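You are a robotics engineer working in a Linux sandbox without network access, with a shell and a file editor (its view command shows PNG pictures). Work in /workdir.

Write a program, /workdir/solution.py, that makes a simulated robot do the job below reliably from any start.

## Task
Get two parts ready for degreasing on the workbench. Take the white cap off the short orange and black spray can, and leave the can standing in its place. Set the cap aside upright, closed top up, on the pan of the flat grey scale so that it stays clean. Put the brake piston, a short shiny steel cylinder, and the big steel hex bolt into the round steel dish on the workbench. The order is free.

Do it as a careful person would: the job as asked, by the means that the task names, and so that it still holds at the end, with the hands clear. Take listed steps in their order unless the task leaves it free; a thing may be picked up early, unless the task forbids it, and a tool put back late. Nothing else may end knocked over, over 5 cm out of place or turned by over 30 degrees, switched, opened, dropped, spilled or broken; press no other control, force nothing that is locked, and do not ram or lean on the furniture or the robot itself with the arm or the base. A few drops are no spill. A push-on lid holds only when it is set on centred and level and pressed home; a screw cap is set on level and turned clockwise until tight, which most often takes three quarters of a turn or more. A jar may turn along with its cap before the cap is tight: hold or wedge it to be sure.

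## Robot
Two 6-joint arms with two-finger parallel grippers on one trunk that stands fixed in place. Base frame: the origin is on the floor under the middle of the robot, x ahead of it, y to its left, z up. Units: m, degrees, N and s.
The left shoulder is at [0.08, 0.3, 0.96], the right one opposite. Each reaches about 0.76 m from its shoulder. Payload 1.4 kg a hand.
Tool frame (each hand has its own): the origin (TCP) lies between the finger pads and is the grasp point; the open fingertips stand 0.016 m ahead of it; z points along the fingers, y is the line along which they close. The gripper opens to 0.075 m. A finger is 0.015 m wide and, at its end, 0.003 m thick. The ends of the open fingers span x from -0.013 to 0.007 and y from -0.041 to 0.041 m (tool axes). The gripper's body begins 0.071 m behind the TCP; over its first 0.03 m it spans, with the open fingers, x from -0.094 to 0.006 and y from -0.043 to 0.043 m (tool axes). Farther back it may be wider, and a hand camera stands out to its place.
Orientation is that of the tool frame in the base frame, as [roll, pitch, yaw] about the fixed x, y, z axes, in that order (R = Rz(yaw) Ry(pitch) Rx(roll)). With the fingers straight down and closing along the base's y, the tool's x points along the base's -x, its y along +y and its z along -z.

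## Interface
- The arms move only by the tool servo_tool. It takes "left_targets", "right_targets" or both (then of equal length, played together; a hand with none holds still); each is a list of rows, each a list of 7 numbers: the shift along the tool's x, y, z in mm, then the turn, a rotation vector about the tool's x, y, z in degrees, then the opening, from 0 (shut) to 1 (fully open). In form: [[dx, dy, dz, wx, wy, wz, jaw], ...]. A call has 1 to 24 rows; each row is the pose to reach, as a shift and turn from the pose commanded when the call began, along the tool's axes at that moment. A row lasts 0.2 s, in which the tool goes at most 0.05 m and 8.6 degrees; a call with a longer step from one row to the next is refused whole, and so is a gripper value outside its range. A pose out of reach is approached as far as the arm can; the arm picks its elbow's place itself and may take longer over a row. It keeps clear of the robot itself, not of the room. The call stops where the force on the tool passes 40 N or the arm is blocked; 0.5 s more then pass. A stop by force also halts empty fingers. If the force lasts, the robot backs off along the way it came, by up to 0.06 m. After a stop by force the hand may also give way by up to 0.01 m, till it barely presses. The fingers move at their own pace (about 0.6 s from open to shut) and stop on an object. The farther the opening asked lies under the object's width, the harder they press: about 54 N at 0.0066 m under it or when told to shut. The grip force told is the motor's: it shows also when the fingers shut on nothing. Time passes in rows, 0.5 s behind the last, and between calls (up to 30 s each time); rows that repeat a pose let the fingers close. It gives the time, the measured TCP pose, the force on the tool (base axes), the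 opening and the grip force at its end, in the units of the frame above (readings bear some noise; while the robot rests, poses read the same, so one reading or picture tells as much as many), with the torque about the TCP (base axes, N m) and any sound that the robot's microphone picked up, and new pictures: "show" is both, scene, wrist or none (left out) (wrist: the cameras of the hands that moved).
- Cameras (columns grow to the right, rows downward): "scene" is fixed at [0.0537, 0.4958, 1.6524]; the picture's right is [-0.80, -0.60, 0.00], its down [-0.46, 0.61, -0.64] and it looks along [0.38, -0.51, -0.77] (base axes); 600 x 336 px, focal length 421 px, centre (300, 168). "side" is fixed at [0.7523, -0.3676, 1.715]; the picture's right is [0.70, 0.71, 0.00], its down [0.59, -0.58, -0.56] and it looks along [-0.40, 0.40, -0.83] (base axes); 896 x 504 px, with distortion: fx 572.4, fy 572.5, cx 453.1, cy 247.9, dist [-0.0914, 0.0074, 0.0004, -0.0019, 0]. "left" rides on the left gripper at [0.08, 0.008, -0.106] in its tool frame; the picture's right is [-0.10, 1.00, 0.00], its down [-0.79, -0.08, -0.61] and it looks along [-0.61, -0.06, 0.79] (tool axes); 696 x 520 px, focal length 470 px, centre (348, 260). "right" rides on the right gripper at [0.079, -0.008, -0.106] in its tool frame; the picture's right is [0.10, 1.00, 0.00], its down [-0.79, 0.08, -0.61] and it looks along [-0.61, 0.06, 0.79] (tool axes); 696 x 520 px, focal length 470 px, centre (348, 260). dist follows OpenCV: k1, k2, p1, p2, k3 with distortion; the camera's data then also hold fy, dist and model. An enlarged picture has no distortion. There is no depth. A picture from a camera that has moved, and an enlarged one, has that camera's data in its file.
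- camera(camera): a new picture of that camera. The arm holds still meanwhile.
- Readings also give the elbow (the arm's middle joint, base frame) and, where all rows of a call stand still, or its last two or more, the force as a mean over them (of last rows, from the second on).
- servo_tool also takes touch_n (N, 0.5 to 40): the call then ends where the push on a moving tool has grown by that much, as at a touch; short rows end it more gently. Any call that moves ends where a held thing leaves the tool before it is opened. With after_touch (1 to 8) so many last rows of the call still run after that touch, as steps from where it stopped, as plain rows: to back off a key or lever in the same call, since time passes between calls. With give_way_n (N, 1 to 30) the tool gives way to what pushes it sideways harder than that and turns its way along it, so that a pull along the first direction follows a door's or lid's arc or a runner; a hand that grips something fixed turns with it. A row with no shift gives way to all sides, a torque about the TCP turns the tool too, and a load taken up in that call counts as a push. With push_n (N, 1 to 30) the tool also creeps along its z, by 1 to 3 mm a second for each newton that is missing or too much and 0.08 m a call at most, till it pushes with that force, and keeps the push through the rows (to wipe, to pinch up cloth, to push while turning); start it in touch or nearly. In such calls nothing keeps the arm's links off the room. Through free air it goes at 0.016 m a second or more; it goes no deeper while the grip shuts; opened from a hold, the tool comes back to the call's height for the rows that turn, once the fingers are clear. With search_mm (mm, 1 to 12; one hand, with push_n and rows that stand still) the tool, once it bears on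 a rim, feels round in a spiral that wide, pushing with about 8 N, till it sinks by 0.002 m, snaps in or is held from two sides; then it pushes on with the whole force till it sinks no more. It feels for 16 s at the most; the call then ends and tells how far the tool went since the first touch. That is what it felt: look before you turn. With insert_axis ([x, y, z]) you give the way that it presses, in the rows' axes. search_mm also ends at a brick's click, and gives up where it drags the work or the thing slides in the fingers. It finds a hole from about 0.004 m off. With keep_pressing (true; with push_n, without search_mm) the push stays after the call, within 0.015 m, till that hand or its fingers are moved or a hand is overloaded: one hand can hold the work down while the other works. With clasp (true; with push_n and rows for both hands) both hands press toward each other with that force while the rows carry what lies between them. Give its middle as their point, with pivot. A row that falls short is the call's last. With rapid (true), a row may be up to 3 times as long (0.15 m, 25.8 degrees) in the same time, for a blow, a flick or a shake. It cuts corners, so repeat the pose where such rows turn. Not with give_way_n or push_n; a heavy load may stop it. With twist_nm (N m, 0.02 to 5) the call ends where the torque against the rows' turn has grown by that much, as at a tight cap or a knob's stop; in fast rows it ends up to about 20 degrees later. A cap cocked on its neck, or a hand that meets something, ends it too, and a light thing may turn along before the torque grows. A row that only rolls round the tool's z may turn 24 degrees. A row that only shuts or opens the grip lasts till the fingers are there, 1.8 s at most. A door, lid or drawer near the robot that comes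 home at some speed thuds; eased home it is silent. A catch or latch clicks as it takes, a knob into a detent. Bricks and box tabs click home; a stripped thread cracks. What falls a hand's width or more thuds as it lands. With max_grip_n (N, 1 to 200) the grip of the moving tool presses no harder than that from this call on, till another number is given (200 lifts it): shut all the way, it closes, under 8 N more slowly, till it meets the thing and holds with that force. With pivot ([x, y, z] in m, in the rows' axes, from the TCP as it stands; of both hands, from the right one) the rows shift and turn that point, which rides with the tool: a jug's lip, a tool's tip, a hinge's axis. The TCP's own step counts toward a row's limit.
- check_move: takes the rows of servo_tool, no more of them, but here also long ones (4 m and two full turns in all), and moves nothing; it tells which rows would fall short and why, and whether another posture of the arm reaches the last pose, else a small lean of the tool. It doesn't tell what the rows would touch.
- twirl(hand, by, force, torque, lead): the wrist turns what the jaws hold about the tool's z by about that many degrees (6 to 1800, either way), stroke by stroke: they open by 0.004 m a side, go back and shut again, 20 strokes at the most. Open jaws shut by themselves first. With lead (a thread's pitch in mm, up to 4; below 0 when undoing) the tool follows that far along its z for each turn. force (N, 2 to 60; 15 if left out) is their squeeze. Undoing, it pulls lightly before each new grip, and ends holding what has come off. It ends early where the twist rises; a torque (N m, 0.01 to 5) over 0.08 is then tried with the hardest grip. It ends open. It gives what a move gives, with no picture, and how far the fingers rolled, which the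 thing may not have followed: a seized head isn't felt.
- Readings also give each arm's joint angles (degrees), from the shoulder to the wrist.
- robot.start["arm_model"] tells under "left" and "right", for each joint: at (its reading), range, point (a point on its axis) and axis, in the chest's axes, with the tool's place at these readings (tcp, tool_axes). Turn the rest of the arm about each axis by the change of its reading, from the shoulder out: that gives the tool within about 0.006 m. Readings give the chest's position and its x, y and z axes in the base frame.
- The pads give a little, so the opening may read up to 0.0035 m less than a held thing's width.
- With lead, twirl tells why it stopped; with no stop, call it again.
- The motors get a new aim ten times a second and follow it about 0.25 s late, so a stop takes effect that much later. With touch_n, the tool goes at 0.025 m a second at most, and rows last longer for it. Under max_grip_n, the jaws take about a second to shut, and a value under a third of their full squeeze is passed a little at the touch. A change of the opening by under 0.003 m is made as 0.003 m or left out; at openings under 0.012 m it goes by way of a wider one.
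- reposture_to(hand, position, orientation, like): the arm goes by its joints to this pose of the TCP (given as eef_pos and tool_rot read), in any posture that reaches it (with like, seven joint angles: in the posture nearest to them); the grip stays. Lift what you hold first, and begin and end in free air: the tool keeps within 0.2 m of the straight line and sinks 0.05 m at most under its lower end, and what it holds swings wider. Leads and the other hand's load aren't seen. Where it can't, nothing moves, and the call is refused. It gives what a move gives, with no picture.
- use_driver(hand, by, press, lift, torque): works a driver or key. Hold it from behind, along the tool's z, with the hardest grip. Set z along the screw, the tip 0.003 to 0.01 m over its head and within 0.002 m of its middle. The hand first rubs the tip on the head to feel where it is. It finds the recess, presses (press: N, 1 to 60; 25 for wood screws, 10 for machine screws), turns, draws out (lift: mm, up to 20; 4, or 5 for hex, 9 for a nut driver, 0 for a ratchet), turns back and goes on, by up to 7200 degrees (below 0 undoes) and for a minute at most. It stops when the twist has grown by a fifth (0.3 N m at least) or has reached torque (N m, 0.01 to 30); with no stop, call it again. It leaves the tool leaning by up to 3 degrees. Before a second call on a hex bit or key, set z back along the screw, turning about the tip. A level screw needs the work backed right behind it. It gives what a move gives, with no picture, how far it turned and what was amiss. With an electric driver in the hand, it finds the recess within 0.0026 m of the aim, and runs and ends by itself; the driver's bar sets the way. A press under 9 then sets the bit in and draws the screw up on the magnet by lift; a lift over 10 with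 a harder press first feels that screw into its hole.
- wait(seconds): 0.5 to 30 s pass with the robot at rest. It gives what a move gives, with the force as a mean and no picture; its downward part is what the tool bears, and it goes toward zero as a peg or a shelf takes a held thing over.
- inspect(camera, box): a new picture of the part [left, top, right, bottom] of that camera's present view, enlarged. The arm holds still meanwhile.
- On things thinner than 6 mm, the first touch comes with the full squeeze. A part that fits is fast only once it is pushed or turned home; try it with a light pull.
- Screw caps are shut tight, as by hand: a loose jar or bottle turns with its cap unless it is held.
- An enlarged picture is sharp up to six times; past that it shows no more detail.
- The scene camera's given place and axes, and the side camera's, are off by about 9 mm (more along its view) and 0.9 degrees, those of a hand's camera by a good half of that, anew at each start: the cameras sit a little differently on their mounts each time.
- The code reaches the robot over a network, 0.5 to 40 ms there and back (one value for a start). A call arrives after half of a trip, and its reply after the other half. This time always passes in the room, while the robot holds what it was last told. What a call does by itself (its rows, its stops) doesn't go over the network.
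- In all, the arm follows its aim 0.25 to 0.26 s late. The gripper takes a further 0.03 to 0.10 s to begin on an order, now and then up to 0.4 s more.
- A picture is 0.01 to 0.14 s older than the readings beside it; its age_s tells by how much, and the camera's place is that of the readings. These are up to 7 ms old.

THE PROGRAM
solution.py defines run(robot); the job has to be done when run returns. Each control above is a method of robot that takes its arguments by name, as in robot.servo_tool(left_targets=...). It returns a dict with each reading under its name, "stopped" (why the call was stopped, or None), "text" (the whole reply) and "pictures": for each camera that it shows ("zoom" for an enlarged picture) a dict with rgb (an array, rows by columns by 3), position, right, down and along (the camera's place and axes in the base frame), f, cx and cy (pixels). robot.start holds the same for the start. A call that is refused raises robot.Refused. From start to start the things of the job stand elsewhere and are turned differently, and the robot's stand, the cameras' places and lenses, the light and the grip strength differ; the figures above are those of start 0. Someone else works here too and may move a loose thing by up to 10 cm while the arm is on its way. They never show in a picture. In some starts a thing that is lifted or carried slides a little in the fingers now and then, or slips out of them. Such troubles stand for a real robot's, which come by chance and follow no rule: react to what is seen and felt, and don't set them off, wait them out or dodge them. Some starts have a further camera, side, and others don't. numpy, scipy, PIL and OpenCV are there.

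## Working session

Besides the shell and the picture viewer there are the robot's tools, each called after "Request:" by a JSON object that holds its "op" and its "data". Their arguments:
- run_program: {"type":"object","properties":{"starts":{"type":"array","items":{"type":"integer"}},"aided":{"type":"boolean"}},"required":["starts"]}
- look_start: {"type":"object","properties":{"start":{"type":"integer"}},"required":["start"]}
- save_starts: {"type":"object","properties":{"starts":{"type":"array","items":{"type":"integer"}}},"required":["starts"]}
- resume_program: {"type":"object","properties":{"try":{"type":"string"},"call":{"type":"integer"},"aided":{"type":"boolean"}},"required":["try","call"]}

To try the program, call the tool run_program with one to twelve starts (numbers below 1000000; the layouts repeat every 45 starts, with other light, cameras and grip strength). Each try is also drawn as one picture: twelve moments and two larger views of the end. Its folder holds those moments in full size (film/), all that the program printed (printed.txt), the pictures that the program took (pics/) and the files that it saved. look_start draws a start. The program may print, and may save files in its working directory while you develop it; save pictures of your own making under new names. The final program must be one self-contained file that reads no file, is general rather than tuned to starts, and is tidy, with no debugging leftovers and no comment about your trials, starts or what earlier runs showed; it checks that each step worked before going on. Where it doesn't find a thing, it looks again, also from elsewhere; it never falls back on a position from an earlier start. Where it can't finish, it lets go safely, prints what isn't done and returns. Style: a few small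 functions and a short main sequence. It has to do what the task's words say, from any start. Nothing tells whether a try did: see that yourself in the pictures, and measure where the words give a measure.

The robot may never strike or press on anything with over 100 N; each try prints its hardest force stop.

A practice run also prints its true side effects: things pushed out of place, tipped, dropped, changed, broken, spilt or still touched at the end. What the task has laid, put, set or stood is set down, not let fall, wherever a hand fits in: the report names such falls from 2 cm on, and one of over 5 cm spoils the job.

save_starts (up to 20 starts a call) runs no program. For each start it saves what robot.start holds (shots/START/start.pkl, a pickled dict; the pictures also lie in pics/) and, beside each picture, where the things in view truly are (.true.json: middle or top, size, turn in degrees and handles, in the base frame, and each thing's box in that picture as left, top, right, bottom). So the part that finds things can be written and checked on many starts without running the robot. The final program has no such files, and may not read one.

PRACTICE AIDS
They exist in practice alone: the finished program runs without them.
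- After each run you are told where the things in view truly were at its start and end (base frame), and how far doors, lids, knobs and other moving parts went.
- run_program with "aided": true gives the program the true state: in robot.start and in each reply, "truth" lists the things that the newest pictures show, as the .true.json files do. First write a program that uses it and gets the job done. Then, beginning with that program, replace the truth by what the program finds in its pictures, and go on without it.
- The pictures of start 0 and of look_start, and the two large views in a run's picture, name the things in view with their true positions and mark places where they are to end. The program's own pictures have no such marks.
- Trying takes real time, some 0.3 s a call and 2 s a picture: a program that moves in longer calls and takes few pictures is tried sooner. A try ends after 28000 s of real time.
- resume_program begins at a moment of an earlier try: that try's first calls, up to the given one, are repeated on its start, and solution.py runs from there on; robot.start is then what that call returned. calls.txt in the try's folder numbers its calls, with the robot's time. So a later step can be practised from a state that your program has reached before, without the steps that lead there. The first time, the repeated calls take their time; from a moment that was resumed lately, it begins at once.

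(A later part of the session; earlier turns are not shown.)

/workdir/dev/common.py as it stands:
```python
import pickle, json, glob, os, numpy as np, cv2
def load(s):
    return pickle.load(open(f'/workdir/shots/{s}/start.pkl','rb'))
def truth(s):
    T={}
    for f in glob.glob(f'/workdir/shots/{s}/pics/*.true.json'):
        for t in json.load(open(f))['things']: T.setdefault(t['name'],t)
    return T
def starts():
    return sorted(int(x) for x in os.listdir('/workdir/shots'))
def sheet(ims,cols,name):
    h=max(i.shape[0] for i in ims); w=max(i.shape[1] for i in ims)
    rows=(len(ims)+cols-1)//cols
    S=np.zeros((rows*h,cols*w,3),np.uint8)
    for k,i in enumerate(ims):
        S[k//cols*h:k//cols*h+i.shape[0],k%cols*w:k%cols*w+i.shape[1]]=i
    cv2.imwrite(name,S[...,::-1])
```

View /workdir/dev/a.png

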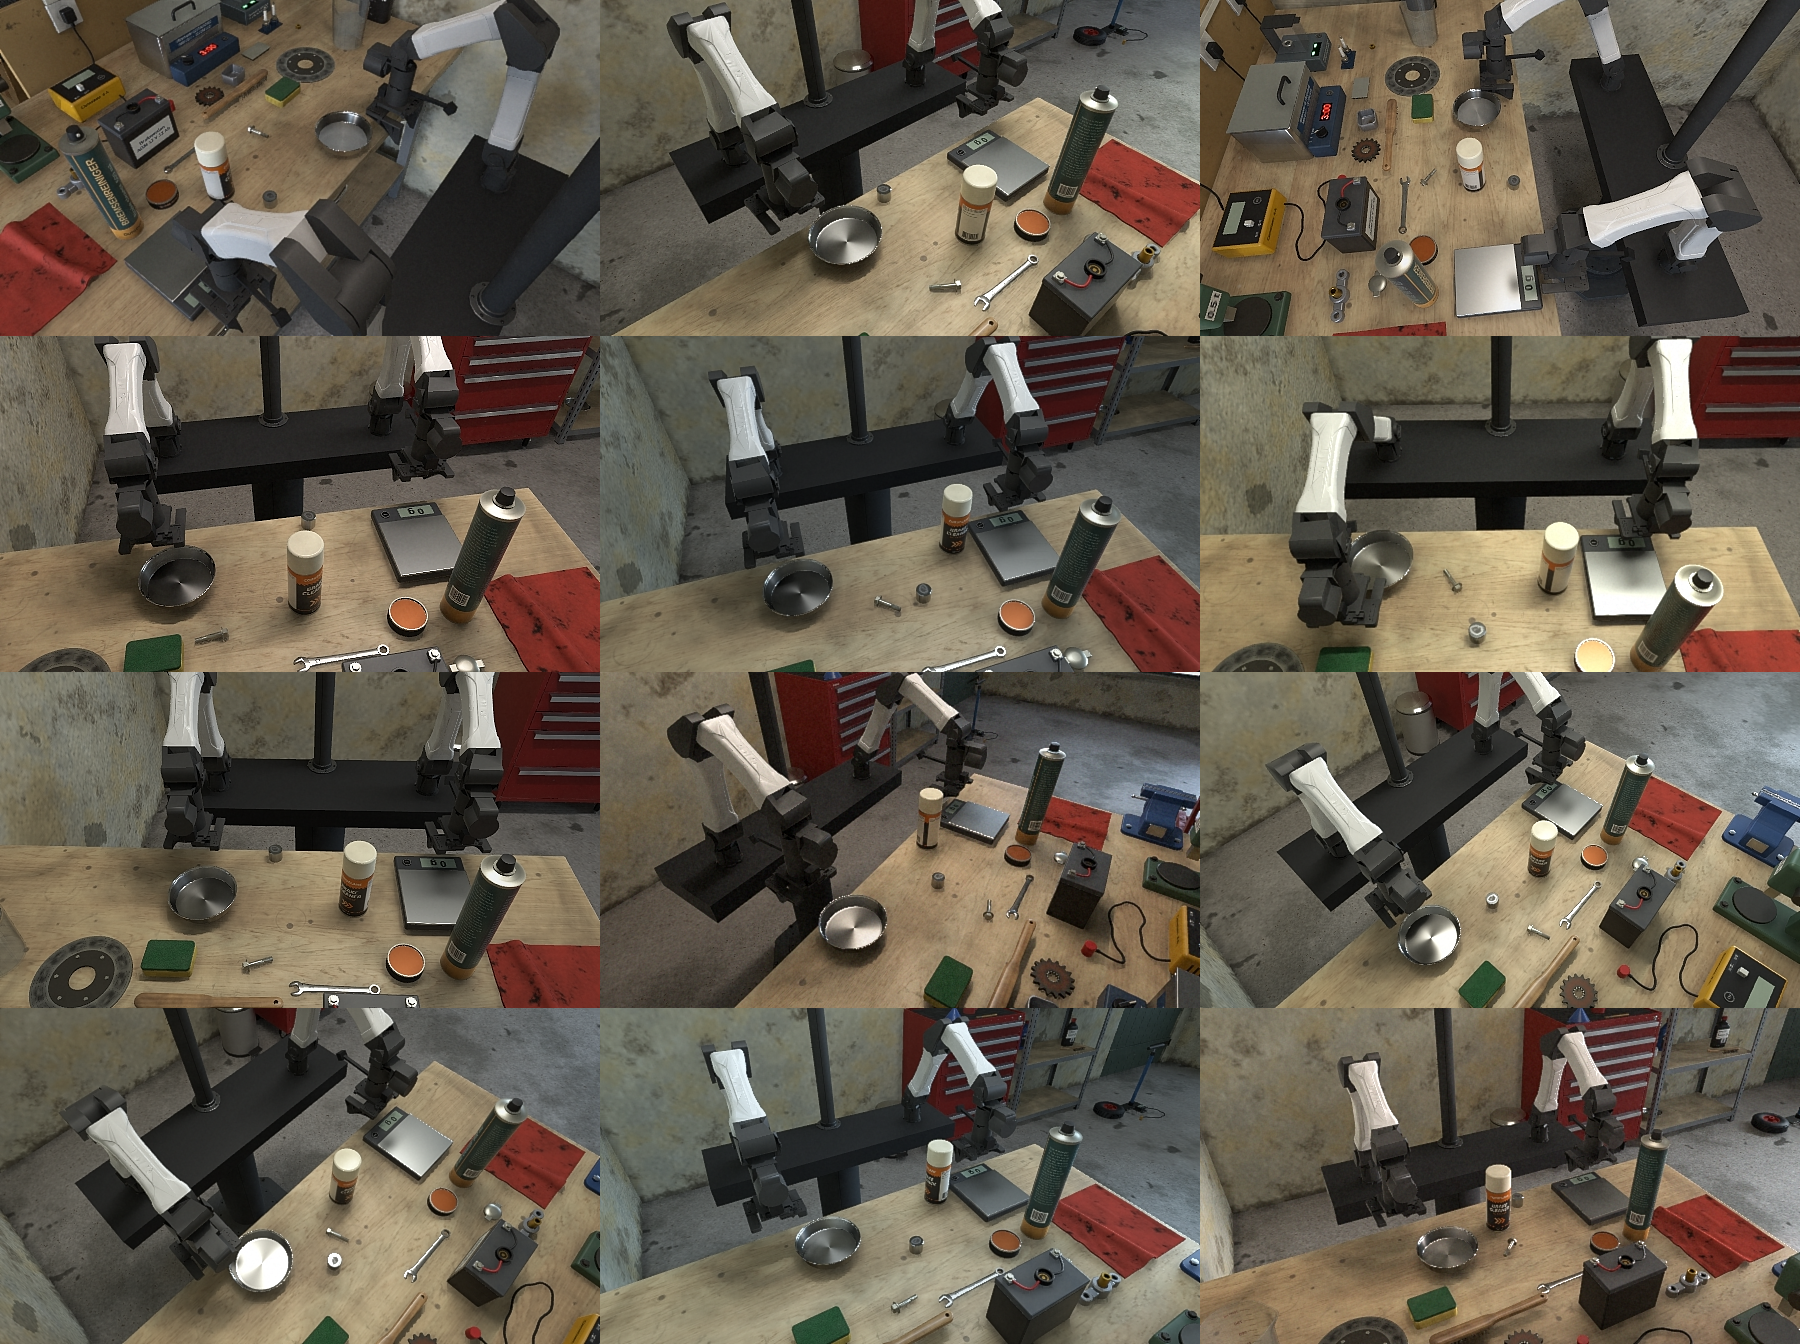

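```bash
cd /workdir/dev; python3 -c "
import pkgutil
print([m.name for m in pkgutil.iter_modules() if 'site-packages' in str(m.module_finder) or 'dist-packages' in str(m.module_finder)])"; which gcc g++ cc; python3 --version; python3 -c "
from common import *
for s in starts():
    d=load(s);T=truth(s)
    g=lambda n:np.array(T[n].get('centre') or T[n].get('top'))
    r=lambda n,sg:np.hypot(g(n)[0]-.06,g(n)[1]-sg*.3)
    b=g('M10 hex bolt'); 
    a=lambda sg:(T['M10 hex bolt']['yaw']-np.degrees(np.arctan2(b[1]-sg*.3,b[0]-.06))+90)%180-90
    off=g('scale pan')[:2]-[.52,.3]
    print(s,'bolt R %.3f %4.0f L %.3f %4.0f'%(r('M10 hex bolt',-1),a(-1),r('M10 hex bolt',1),a(1)),'| pis R %.3f L %.3f'%(r('brake piston',-1),r('brake piston',1)),'| can R %.3f L %.3f'%(r('lid',-1),r('lid',1)),'| dish R %.3f L %.3f'%(r('steel parts dish',-1),r('steel parts dish',1)),'| pan L %.3f'%r('scale pan',1), 'bench frame', [np.round(g(n)[:2]-off,2).tolist() for n in ['M10 hex bolt','brake piston','lid','steel parts dish']], np.round(g('brake cleaner can')[:2]-off,3))
"
python3 -c "
from common import *
ims=[load(s)['pictures']['scene']['rgb'] for s in range(12,24)]
sheet(ims,3,'a.png')
"
```

```text
['OpenGL', 'PIL', 'absl', 'etils', 'fsspec', 'glfw', 'importlib_resources', 'mujoco', 'numpy', 'scipy', 'typing_extensions', 'zipp']
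Python 3.13.15
0 bolt R 0.610  -12 L 0.693   42 | pis R 0.545 L 0.461 | can R 0.662 L 0.548 | dish R 0.388 L 0.628 | pan L 0.460 bench frame [[0.63, -0.09], [0.46, 0.07], [0.58, 0.12], [0.44, -0.2]] [0.67  0.315]
1 bolt R 0.625   41 L 0.744  -88 | pis R 0.404 L 0.513 | can R 0.618 L 0.620 | dish R 0.407 L 0.660 | pan L 0.471 bench frame [[0.66, -0.04], [0.4, 0.02], [0.6, 0.1], [0.46, -0.13]] [0.67  0.315]
2 bolt R 0.670   26 L 0.676   79 | pis R 0.499 L 0.445 | can R 0.572 L 0.550 | dish R 0.455 L 0.688 | pan L 0.460 bench frame [[0.66, -0.01], [0.42, 0.04], [0.53, 0.02], [0.51, -0.22]] [0.67  0.315]
3 bolt R 0.596   87 L 0.777  -43 | pis R 0.465 L 0.434 | can R 0.606 L 0.630 | dish R 0.461 L 0.729 | pan L 0.463 bench frame [[0.65, -0.16], [0.39, 0.07], [0.6, 0.03], [0.52, -0.22]] [0.67  0.315]
4 bolt R 0.591   29 L 0.673   85 | pis R 0.626 L 0.631 | can R 0.595 L 0.465 | dish R 0.470 L 0.734 | pan L 0.512 bench frame [[0.56, -0.04], [0.56, 0.04], [0.44, 0.16], [0.48, -0.22]] [0.67  0.315]
5 bolt R 0.428    8 L 0.567   80 | pis R 0.563 L 0.623 | can R 0.560 L 0.440 | dish R 0.351 L 0.671 | pan L 0.413 bench frame [[0.5, -0.07], [0.62, -0.01], [0.5, 0.15], [0.46, -0.22]] [0.67  0.315]
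6 bolt R 0.594  -84 L 0.714  -30 | pis R 0.333 L 0.500 | can R 0.557 L 0.479 | dish R 0.422 L 0.703 | pan L 0.413 bench frame [[0.68, -0.08], [0.39, -0.07], [0.53, 0.12], [0.53, -0.21]] [0.67  0.315]
7 bolt R 0.704   88 L 0.762  -44 | pis R 0.574 L 0.633 | can R 0.560 L 0.470 | dish R 0.431 L 0.737 | pan L 0.512 bench frame [[0.68, -0.02], [0.53, -0.01], [0.42, 0.13], [0.44, -0.25]] [0.67  0.315]
8 bolt R 0.612   -2 L 0.720   51 | pis R 0.472 L 0.619 | can R 0.574 L 0.536 | dish R 0.396 L 0.724 | pan L 0.413 bench frame [[0.7, -0.07], [0.55, -0.08], [0.58, 0.08], [0.51, -0.26]] [0.67  0.315]
9 bolt R 0.540  -11 L 0.591   53 | pis R 0.553 L 0.658 | can R 0.535 L 0.477 | dish R 0.401 L 0.659 | pan L 0.460 bench frame [[0.54, -0.05], [0.58, -0.11], [0.47, 0.05], [0.45, -0.23]] [0.67  0.315]
10 bolt R 0.704   82 L 0.809  -52 | pis R 0.627 L 0.657 | can R 0.600 L 0.467 | dish R 0.480 L 0.699 | pan L 0.512 bench frame [[0.69, -0.08], [0.58, 0.02], [0.44, 0.17], [0.48, -0.16]] [0.67  0.315]
11 bolt R 0.521  -75 L 0.589  -10 | pis R 0.462 L 0.396 | can R 0.444 L 0.500 | dish R 0.436 L 0.667 | pan L 0.413 bench frame [[0.57, -0.01], [0.42, 0.1], [0.47, 0.01], [0.54, -0.16]] [0.67  0.315]
12 bolt R 0.613  -39 L 0.742   13 | pis R 0.353 L 0.503 | can R 0.531 L 0.604 | dish R 0.400 L 0.675 | pan L 0.413 bench frame [[0.7, -0.1], [0.41, -0.06], [0.59, -0.02], [0.51, -0.2]] [0.67  0.315]
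13 bolt R 0.599    5 L 0.719   58 | pis R 0.490 L 0.548 | can R 0.610 L 0.550 | dish R 0.381 L 0.700 | pan L 0.471 bench frame [[0.64, -0.03], [0.48, 0.05], [0.55, 0.16], [0.44, -0.19]] [0.67  0.315]
14 bolt R 0.572  -14 L 0.808   34 | pis R 0.476 L 0.444 | can R 0.448 L 0.528 | dish R 0.364 L 0.706 | pan L 0.422 bench frame [[0.68, -0.17], [0.46, 0.12], [0.49, 0.03], [0.47, -0.2]] [0.67  0.315]
15 bolt R 0.593    6 L 0.619   65 | pis R 0.442 L 0.457 | can R 0.608 L 0.551 | dish R 0.453 L 0.715 | pan L 0.460 bench frame [[0.59, -0.03], [0.4, -0.01], [0.55, 0.06], [0.51, -0.26]] [0.67  0.315]
16 bolt R 0.598    9 L 0.640   66 | pis R 0.519 L 0.600 | can R 0.628 L 0.585 | dish R 0.439 L 0.687 | pan L 0.413 bench frame [[0.65, 0.01], [0.58, -0.03], [0.64, 0.09], [0.54, -0.18]] [0.67  0.315]
17 bolt R 0.715  -57 L 0.737   -9 | pis R 0.651 L 0.526 | can R 0.756 L 0.660 | dish R 0.475 L 0.699 | pan L 0.560 bench frame [[0.62, -0.03], [0.46, 0.12], [0.59, 0.11], [0.43, -0.22]] [0.67  0.315]
18 bolt R 0.574  -36 L 0.661   21 | pis R 0.433 L 0.505 | can R 0.544 L 0.478 | dish R 0.394 L 0.667 | pan L 0.460 bench frame [[0.59, -0.09], [0.42, -0.06], [0.47, 0.06], [0.45, -0.24]] [0.67  0.315]
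19 bolt R 0.547   88 L 0.649  -33 | pis R 0.491 L 0.456 | can R 0.581 L 0.573 | dish R 0.361 L 0.642 | pan L 0.422 bench frame [[0.62, -0.0], [0.48, 0.13], [0.6, 0.11], [0.46, -0.14]] [0.67  0.315]
20 bolt R 0.689  -72 L 0.653  -19 | pis R 0.412 L 0.555 | can R 0.619 L 0.511 | dish R 0.577 L 0.661 | pan L 0.460 bench frame [[0.66, 0.04], [0.43, -0.12], [0.53, 0.1], [0.6, -0.09]] [0.67  0.315]
21 bolt R 0.590  -34 L 0.674   22 | pis R 0.397 L 0.522 | can R 0.560 L 0.507 | dish R 0.359 L 0.637 | pan L 0.410 bench frame [[0.66, -0.09], [0.45, -0.1], [0.55, 0.05], [0.46, -0.23]] [0.67  0.315]
22 bolt R 0.581  -17 L 0.779   33 | pis R 0.539 L 0.498 | can R 0.645 L 0.591 | dish R 0.423 L 0.641 | pan L 0.463 bench frame [[0.64, -0.17], [0.48, 0.08], [0.6, 0.11], [0.47, -0.14]] [0.67  0.315]
23 bolt R 0.666   88 L 0.736  -42 | pis R 0.499 L 0.643 | can R 0.638 L 0.539 | dish R 0.650 L 0.827 | pan L 0.612 bench frame [[0.54, -0.03], [0.38, -0.09], [0.41, 0.15], [0.55, -0.17]] [0.67  0.315]
24 bolt R 0.603   12 L 0.732   64 | pis R 0.396 L 0.463 | can R 0.584 L 0.607 | dish R 0.323 L 0.614 | pan L 0.410 bench frame [[0.69, -0.14], [0.42, -0.05], [0.62, -0.02], [0.43, -0.23]] [0.67  0.315]
25 bolt R 0.479   36 L 0.602  -78 | pis R 0.456 L 0.391 | can R 0.598 L 0.538 | dish R 0.397 L 0.711 | pan L 0.413 bench frame [[0.55, -0.06], [0.41, 0.1], [0.59, 0.11], [0.51, -0.24]] [0.67  0.315]
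26 bolt R 0.641  -36 L 0.756   14 | pis R 0.594 L 0.621 | can R 0.508 L 0.457 | dish R 0.362 L 0.682 | pan L 0.463 bench frame [[0.68, -0.08], [0.59, 0.02], [0.44, 0.09], [0.42, -0.23]] [0.67  0.315]
27 bolt R 0.573    8 L 0.746   60 | pis R 0.382 L 0.559 | can R 0.493 L 0.538 | dish R 0.369 L 0.702 | pan L 0.422 bench frame [[0.67, -0.09], [0.46, -0.04], [0.53, 0.06], [0.48, -0.2]] [0.67  0.315]
28 bolt R 0.618   81 L 0.747  -48 | pis R 0.483 L 0.444 | can R 0.673 L 0.650 | dish R 0.419 L 0.685 | pan L 0.460 bench frame [[0.66, -0.15], [0.41, 0.03], [0.65, 0.02], [0.48, -0.24]] [0.67  0.315]
29 bolt R 0.608   10 L 0.664   66 | pis R 0.625 L 0.401 | can R 0.709 L 0.477 | dish R 0.491 L 0.686 | pan L 0.471 bench frame [[0.62, -0.16], [0.45, 0.09], [0.53, 0.13], [0.54, -0.29]] [0.67  0.315]which: no gcc in (/usr/local/sbin:/usr/local/bin:/usr/sbin:/usr/bin:/sbin:/bin)
which: no g++ in (/usr/local/sbin:/usr/local/bin:/usr/sbin:/usr/bin:/sbin:/bin)
which: no cc in (/usr/local/sbin:/usr/local/bin:/usr/sbin:/usr/bin:/sbin:/bin)
```

View /workdir/dev/a.png

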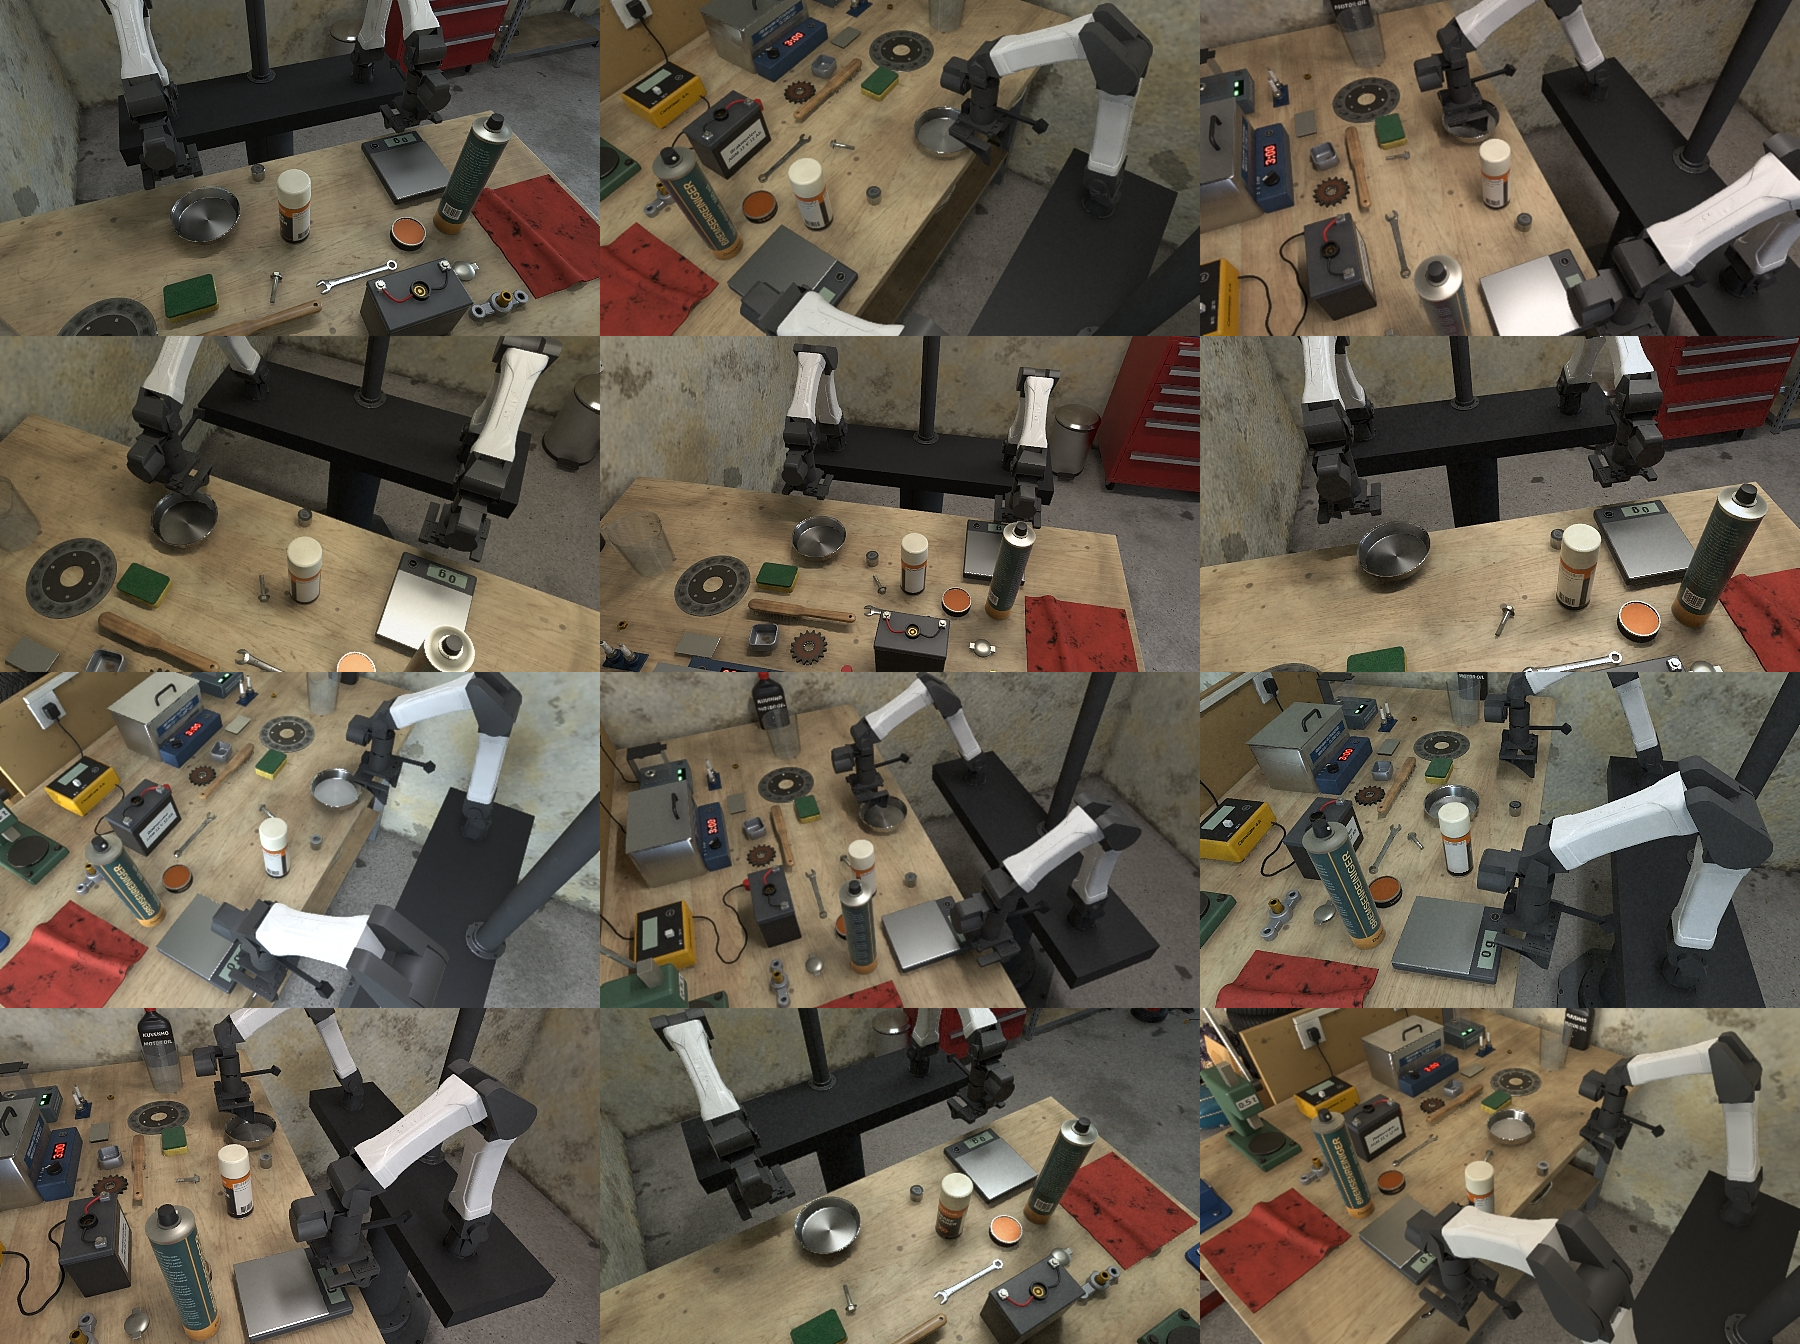

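```bash
cd /workdir; cat > dev/base.py <<'E'
import numpy as np, cv2, pickle
from scipy.spatial.transform import Rotation as Rot
LOG=[]
class B:
    def __init__(s,robot):
        s.r=robot; s.now=robot.start; s.jaw={'left':1.,'right':1.}
    def pose(s,h):
        return np.array(s.now[h+'_eef_pos']),Rot.from_euler('xyz',s.now[h+'_tool_rot'],degrees=True).as_matrix()
    def rec(s,tag,r):
        LOG.append((tag,r)); 
        if 'left_eef_pos' in r: s.now=r
        return r
    def move(s,h,p,R,jaw=None,step=.04,**kw):
        p0,R0=s.pose(h)
        if jaw is not None: s.jaw[h]=jaw
        d=R0.T@(np.array(p)-p0)*1000; w=Rot.from_matrix(R0.T@R).as_rotvec(degrees=True)
        n=int(max(1,np.ceil(np.linalg.norm(d)/1000/step),np.ceil(np.linalg.norm(w)/7)))
        rows=[[*(d*k/n),*(w*k/n),s.jaw[h]] for k in range(1,n+1)]
        r=s.rec('move',s.r.servo_tool(**{h+'_targets':[[float(x) for x in r] for r in rows]},**kw))
        p1,R1=s.pose(h)
        print(h,'err mm',np.round((p1-p)*1000,1),'deg',np.round(Rot.from_matrix(R1@R.T).as_rotvec(degrees=True),1),r['stopped'],r[h+'_force'],r[h+'_joint angles'],r[h+'_grip_width'],r[h+'_finger_force'],r['time_s'])
        return r
    def save(s):
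        pickle.dump((s.r.start,LOG),open('log.pkl','wb'))
def ori(head,tilt,roll=0):
    return (Rot.from_euler('z',head,degrees=True)*Rot.from_euler('y',180-tilt,degrees=True)*Rot.from_euler('z',roll,degrees=True)).as_matrix()
E
cat dev/base.py > solution.py; cat >> solution.py <<'E'
def run(robot):
    b=B(robot)
    r=b.rec('z',robot.inspect(camera='scene',box=[340,20,500,150])); print(r['text']); print({k:v for k,v in r['pictures']['zoom'].items() if k!='rgb'}, r['pictures']['zoom']['rgb'].shape, r.keys())
    b.rec('z',robot.inspect(camera='side',box=[480,40,660,220]))
    b.rec('z',robot.inspect(camera='side',box=[200,250,380,430]))
    for h,sg in(('left',1),('right',-1)):
        b.move(h,[.28,sg*.3,1.08],ori(0,0))
        r=b.move(h,[.28,sg*.3,1.08],ori(0,0),show='wrist')
    print(r['text'])
    b.move('right',[.33,-.15,1.08],ori(20,0),show='both')
    b.move('right',[.40,-.10,1.10],ori(30,-15),show='wrist')
    b.move('left',[.33,.2,1.10],ori(-20,0),show='both')
    b.move('left',[.45,.2,1.10],ori(-20,30),show='both')
    b.move('right',[.45,-.2,1.0],ori(0,90),show='both')
    b.rec('z',robot.inspect(camera='side',box=[150,150,550,500]))
    b.rec('z',robot.inspect(camera='scene',box=[250,0,500,170]))
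    print(robot.check_move(right_targets=[[0,0,100,0,0,0,1],[0,0,300,0,0,0,1],[0,0,400,0,0,0,1],[0,0,500,0,0,0,1]]))
    b.save()
E
```

```text
(no output)
```

Request:
{"op": "run_program", "data": {"starts": [0], "aided": true}}

```text
start 0: the program ran to its end; ended at 11 s after 15 calls; force stops 0; side effects: none; picture: runs/003_start0/film.png
truly, at the start (base frame, m): small capped brake cleaner can middle [0.576, 0.115, 0.931], turned -48.0 degrees; lid middle [0.576, 0.115, 1.003], turned -48.0 degrees; scale pan top [0.52, 0.3, 0.883], turned -90.0 degrees; brake piston middle [0.46, 0.07, 0.865], turned -116.0 degrees; steel parts dish middle [0.436, -0.203, 0.871], turned -1.0 degrees; M10 hex bolt middle [0.633, -0.09, 0.858], turned -172.0 degrees; scale tare key middle [0.42, 0.247, 0.879], slid to -0.0 (shut 0.0, open 0.002); parts scale middle [0.495, 0.3, 0.866], turned -90.0 degrees; sponge middle [0.68, -0.255, 0.866]; copper paste tin middle [0.675, 0.21, 0.863], turned -90.0 degrees; brake cleaner can middle [0.67, 0.315, 0.996], turned -90.0 degrees; left workbench drawer middle [0.675, 0.339, 0.724], slid to 0.0 (shut 0.0, open 0.685); brake disc middle [0.72, -0.42, 0.852], turned -90.0 degrees; middle workbench drawer middle [0.675, -0.1, 0.724], slid to 0.0 (shut 0.0, open 0.685)
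truly, at the end (base frame, m): small capped brake cleaner can middle [0.576, 0.115, 0.931], turned -48.0 degrees; lid middle [0.576, 0.115, 1.003], turned -48.0 degrees; scale pan top [0.52, 0.3, 0.883], turned -90.0 degrees; brake piston middle [0.46, 0.07, 0.865], turned -116.0 degrees; steel parts dish middle [0.436, -0.203, 0.871], turned -1.0 degrees; M10 hex bolt middle [0.633, -0.09, 0.858], turned -172.0 degrees; scale tare key middle [0.42, 0.247, 0.879], slid to -0.0 (shut 0.0, open 0.002); parts scale middle [0.495, 0.3, 0.866], turned -90.0 degrees; bench can spray button middle [0.67, 0.315, 1.153], slid to -0.0 (shut 0.0, open 0.003); brake cleaner can middle [0.67, 0.315, 0.996], turned -90.0 degrees; sponge middle [0.68, -0.255, 0.866]; copper paste tin middle [0.675, 0.21, 0.863], turned -90.0 degrees; wire brush middle [0.775, -0.16, 0.87], turned -90.0 degrees; brake disc middle [0.72, -0.42, 0.852], turned -90.0 degrees; spanner middle [0.73, 0.07, 0.854], turned -90.0 degrees; radiator cap middle [0.785, 0.28, 0.856], turned -90.0 degrees
truly, parts that move: scale tare key slides from 0 (shut) to 2 (open) mm: -0 at the start, -0 to -0 on the way, -0 at the end; left workbench drawer slides from 0 (shut) to 685 (open) mm: 0 at the start, 0 to 0 on the way, 0 at the end; middle workbench drawer slides from 0 (shut) to 685 (open) mm: 0 at the start, 0 to 0 on the way, 0 at the end; bench can spray button slides from 0 (shut) to 3 (open) mm: -0 at the start, -0 to -0 on the way, -0 at the end
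etched; short by 0.028 m and 0.0 degrees; no clear posture reaches the last pose from here)', 'truth': [{'name': 'small capped brake cleaner can', 'centre': [0.576, 0.115, 0.931], 'size': [0.066, 0.066, 0.162], 'yaw': -48.0, 'tilt': 0, 'foot_top_z': [0.85, 1.011]}, {'name': 'lid', 'centre': [0.576, 0.115, 1.003], 'size': [0.066, 0.066, 0.046], 'yaw': -48.0, 'tilt': 0, 'foot_top_z': [0.98, 1.026]}, {'name': 'scale pan', 'top': [0.52, 0.3, 0.883], 'size': [0.15, 0.144], 'yaw': -90.0}, {'name': 'brake piston', 'centre': [0.46, 0.07, 0.865], 'size': [0.034, 0.034, 0.03], 'yaw': -116.0, 'tilt': 0, 'foot_top_z': [0.85, 0.88]}, {'name': 'steel parts dish', 'centre': [0.436, -0.203, 0.871], 'size': [0.15, 0.146, 0.042], 'yaw': -1.0, 'tilt': 0, 'foot_top_z': [0.85, 0.892]}, {'name': 'M10 hex bolt', 'centre': [0.633, -0.09, 0.858], 'size': [0.06, 0.018, 0.016], 'yaw': -172.0, 'tilt': 0, 'foot_top_z': [0.85, 0.866]}, {'name': 'scale tare key', 'centre': [0.42, 0.247, 0.879], 'handles': [[0.42, 0.247, 0.88]], 'moves': 'slides', 'axis': [0.0, 0.0, -1.0], 'now': -0.0, 'shut_open': [0.0, 0.002]}, {'name': 'parts scale', 'centre': [0.495, 0.3, 0.866], 'size': [0.16, 0.2, 0.033], 'yaw': -90.0, 'tilt': 0, 'foot_top_z': [0.85, 0.883]}, {'name': 'bench can spray button', 'centre': [0.67, 0.315, 1.153], 'moves': 'slides', 'axis': [0.0, 0.0, -1.0], 'now': -0.0, 'shut_open': [0.0, 0.003]}, {'name': 'brake cleaner can', 'centre': [0.67, 0.315, 0.996], 'size': [0.065, 0.065, 0.292], 'yaw': -90.0, 'tilt': 0, 'foot_top_z': [0.85, 1.142]}, {'name': 'sponge', 'centre': [0.68, -0.255, 0.866], 'corners': [[0.71, -0.3, 0.853], [0.71, -0.21, 0.853], [0.65, -0.21, 0.853], [0.65, -0.3, 0.879]], 'top_z': 0.882}, {'name': 'copper paste tin', 'centre': [0.675, 0.21, 0.863], 'size': [0.069, 0.072, 0.026], 'yaw':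 -90.0, 'tilt': 0, 'foot_top_z': [0.85, 0.876]}, {'name': 'wire brush', 'centre': [0.775, -0.16, 0.87], 'size': [0.266, 0.03, 0.04], 'yaw': -90.0, 'tilt': 0, 'foot_top_z': [0.85, 0.89], 'handles': [[0.775, -0.084, 0.883]]}, {'name': 'brake disc', 'centre': [0.72, -0.42, 0.852], 'size': [0.19, 0.19, 0.005], 'yaw': -90.0, 'tilt': 0, 'foot_top_z': [0.85, 0.855]}, {'name': 'spanner', 'centre': [0.73, 0.07, 0.854], 'size': [0.174, 0.03, 0.009], 'yaw': -90.0, 'tilt': 1, 'foot_top_z': [0.848, 0.859], 'handles': [[0.729, 0.069, 0.854]]}, {'name': 'radiator cap', 'centre': [0.785, 0.28, 0.856], 'size': [0.062, 0.044, 0.012], 'yaw': -90.0, 'tilt': 0, 'foot_top_z': [0.85, 0.862]}], 'pictures': {}}
```

```bash
cd /workdir; ls -R runs/003_start0; cut -c1-900 runs/003_start0/printed.txt; cat runs/003_start0/calls.txt | cut -c1-200
```

```text
runs/003_start0:
calls.txt
film
film.png
log.pkl
pics
printed.txt
solution.py

runs/003_start0/film:
00_0s.png
01_0s.png
02_5s.png
03_5s.png
04_6s.png
05_6s.png
06_8s.png
07_8s.png
08_11s.png
09_11s.png
10_11s.png
11_11s.png

runs/003_start0/pics:
000_left.json
000_left.png
000_right.json
000_right.png
000_scene.json
000_scene.png
000_side.json
000_side.png
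001_zoom.json
001_zoom.png
002_zoom.json
002_zoom.png
003_zoom.json
003_zoom.png
005_left.json
005_left.png
007_right.json
007_right.png
008_right.json
008_right.png
008_scene.json
008_scene.png
009_right.json
009_right.png
010_left.json
010_left.png
010_scene.json
010_scene.png
011_left.json
011_left.png
011_scene.json
011_scene.png
012_right.json
012_right.png
012_scene.json
012_scene.png
013_zoom.json
013_zoom.png
014_zoom.json
014_zoom.png
2.58 times; it has an f, cx and cy of its own
{'position': array([0.0537, 0.4958, 1.6524]), 'right': array([-0.8006, -0.5992,  0.    ]), 'down': array([-0.4592,  0.6136, -0.6424]), 'along': array([ 0.3849, -0.5143, -0.7664]), 'f': 1087.8, 'cx': -10.2, 'cy': 382.5, 'age_s': 0.038} (336, 600, 3) dict_keys(['stopped', 'text', '2.58 times; it has an f, cx and cy of its own', 'truth', 'pictures'])
left err mm [  6.6  -1.3 -49.5] deg [-0.1  0.9 -0.5] None [-0.8, -0.1, -2.7] [0.3, 1.4, 0.0, 91.8, 87.7, 89.9, -0.2] 0.0749 0.1 1.4
left err mm [  6.9  -1.3 -48.3] deg [-0.1  0.6 -0.4] None [-0.3, -1.5, -2.0] [0.3, 1.3, 0.0, 91.6, 87.7, 89.9, -0.1] 0.0749 0.0 2.2
right err mm [  6.7   0.  -49.5] deg [ 0.2  0.6 -0. ] None [-0.9, -1.3, -2.0] [-0.1, 1.1, 0.0, 92.0, 87.4, 89.8, -0.1] 0.0749 0.1 3.5
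right err mm [  6.8   0.  -49.5] deg [ 0.2  0.6 -0. ] None [0.5, -0.8, -1.4] [-0.1, 1.1, 0.0, 92.0, 87.4, 89.8, -0.1] 0.0749 0.0 4.2
time_s: 4.2
left_eef_pos: [0.287, 0.2987, 1.0318]
left_tool_rot: [-179.9, -0.6, 179.6]
left_force: [0.9, -0.9, -1.9]
left_wrist_torque: [-0.02, -0.03, 0.0]
left_grip_width: 0.0749
left_finger_force: 0.0
left_joint angles: [0.3, 1.3, 0.0, 91.6, 87.7, 89.9, -0.1]
left_elbow: [0.0859, 0.2998, 1.224]
right_eef_pos: [0.2868, -0.3, 1.0305]
right_tool_rot: [179.8, -0.6, 180.0]
right_force: [0.5, -0.8, -1.4]
right_wrist_torque: [0.02, -0.05, 0.05]
right_grip_width: 0.0749
right_finger_force: 0.0
right_joint angles: [-0.1, 1.1, 0.0, 92.0, 87.4, 89.8, -0.1]
right_elbow: [0.0851, -0.3, 1.2241]
right hand out of reach, approached as far as the arm can: row 1 (row 1: joint 4 at its end (1 is at the shoulder); short by 0.024 m and 0.0 degrees)
right joints allow a turn about the tool's z of: [80.0, -80.0]
chest position: [-0.0001, 0.0, 0.9599]
chest axes: [[1.0, 0.0, 0.0], [0.0, 1.0, 0.0], [0.0, 0.0, 1.0]]
right err mm [ -40.7 -140.   -46.4] deg [  0.2  -0.2 -18.5] None [-1.9, 0.1, -3.1] [2.2, 1.2, 0.0, 91.1, 87.5, 89.8, 0.8] 0.0749 0.1 4.9
right err mm [-109.9 -187.3  -65.4] deg [  4.3 -15.  -27.8] None [-2.0, -1.4, -1.9] [3.0, 1.2, 0.0, 90.8, 87.5, 90.0, 1.0] 0.0749 0.0 5.7
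left err mm [-43.   97.6 -67.3] deg [-0.   0.3 19.4] None [-1.3, 1.4, -3.1] [0.6, 1.1, 0.0, 91.6, 87.7, 89.9, 0.0] 0.0749 0.0 6.4
left err mm [-4.6  3.1  4.6] deg [ 0.2 -0.7  1. ] None [-5.4, 2.4, -5.5] [13.7, 15.6, 0.0, 59.8, 74.1, 87.6, -4.9] 0.0749 0.0 8.1
right err mm [ 0.4 -0.1  4.2] deg [0.4 0.  0.1] None [0.6, 0.2, 2.8] [23.9, -6.9, 0.0, 154.2, -57.3, 113.8, 0.4] 0.0749 0.0 11.3
{'stopped': None, 'text': 'right hand would fall short: row 3, 4 (row 3: the arm is stretched; short by 0.028 m and 0.0 degrees; no clear posture reaches the last pose from here)', 'right hand would fall short': 'row 3, 4 (row 3: the arm is stretched; short by 0.028 m and 0.0 degrees; no clear posture reaches the last pose from here)', 'truth': [{'name': 'small capped brake cleaner can', 'centre': [0.576, 0.115, 0.931], 'size': [0.066, 0.066, 0.162], 'yaw': -48.0, 'tilt': 0, 'foot_top_z': [0.85, 1.011]}, {'name': 'lid', 'centre': [0.576, 0.115, 1.003], 'size': [0.066, 0.066, 0.046], 'yaw': -48.0, 'tilt': 0, 'foot_top_z': [0.98, 1.026]}, {'name': 'scale pan', 'top': [0.52, 0.3, 0.883], 'size': [0.15, 0.144], 'yaw': -90.0}, {'name': 'brake piston', 'centre': [0.46, 0.07, 0.865], 'size': [0.034, 0.034, 0.03], 'yaw': -116.0, 'tilt': 0, 'foot_top_z': [0.85, 0.88]}, {'name': 'steel parts dish'
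1 0.1 s inspect
2 0.1 s inspect
3 0.1 s inspect
4 1.4 s servo_tool
5 2.2 s servo_tool
6 3.5 s servo_tool
7 4.2 s servo_tool
8 4.9 s servo_tool
9 5.7 s servo_tool
10 6.4 s servo_tool
11 8.1 s servo_tool
12 11.3 s servo_tool
13 11.3 s inspect
14 11.3 s inspect
15 11.3 s check_move
```

```bash
cd /workdir/dev; cat > sh.py <<'E'
import sys,cv2
from common import sheet
out,cols=sys.argv[1],int(sys.argv[2])
ims=[cv2.imread(f)[...,::-1] for f in sys.argv[3:]]
sheet(ims,cols,out)
E
P=../runs/003_start0/pics; python3 sh.py a.png 2 $P/002_zoom.png $P/003_zoom.png $P/001_zoom.png $P/014_zoom.png $P/013_zoom.png;  python3 sh.py b.png 2 $P/005_left.png $P/007_right.png $P/011_left.png $P/012_right.png; python3 -c "
import pickle
s,L=pickle.load(open('../runs/003_start0/log.pkl','rb'))
for t,r in L: print([l for l in r['text'].split('\n') if 'reach' in l or 'joints allow' in l or 'times' in l])
print(L[0][1]['text'])"
```

```text
['2.58 times; it has an f, cx and cy of its own']
['2.72 times; it has an f, cx and cy of its own']
['2.74 times; it has an f, cx and cy of its own']
['left hand out of reach, approached as far as the arm can: row 4 (row 4: joint 4 at its end (1 is at the shoulder); short by 0.006 m and 0.0 degrees)', "left joints allow a turn about the tool's z of: [80.0, -80.0]"]
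['left hand out of reach, approached as far as the arm can: row 1 (row 1: joint 4 at its end (1 is at the shoulder); short by 0.024 m and 0.0 degrees)', "left joints allow a turn about the tool's z of: [80.0, -80.0]"]
['right hand out of reach, approached as far as the arm can: row 4 (row 4: joint 4 at its end (1 is at the shoulder); short by 0.007 m and 0.0 degrees)', "right joints allow a turn about the tool's z of: [80.0, -80.0]"]
['right hand out of reach, approached as far as the arm can: row 1 (row 1: joint 4 at its end (1 is at the shoulder); short by 0.024 m and 0.0 degrees)', "right joints allow a turn about the tool's z of: [80.0, -80.0]"]
['right hand out of reach, approached as far as the arm can: row 1 (row 1: joint 4 at its end (1 is at the shoulder); short by 0.023 m and 3.0 degrees)', "right joints allow a turn about the tool's z of: [90.0, -90.0]"]
['right hand out of reach, approached as far as the arm can: row 1 (row 1: joint 4 at its end (1 is at the shoulder); short by 0.034 m and 5.0 degrees)', "right joints allow a turn about the tool's z of: [90.0, -90.0]"]
['left hand out of reach, approached as far as the arm can: row 1 (row 1: joint 4 at its end (1 is at the shoulder); short by 0.029 m and 4.0 degrees)', "left joints allow a turn about the tool's z of: [90.0, -90.0]"]
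["left joints allow a turn about the tool's z of: [110.0, -130.0]"]
["right joints allow a turn about the tool's z of: [110.0, -110.0]"]
['1.39 times; it has an f, cx and cy of its own']
['1.98 times; it has an f, cx and cy of its own']
2.58 times; it has an f, cx and cy of its own
```

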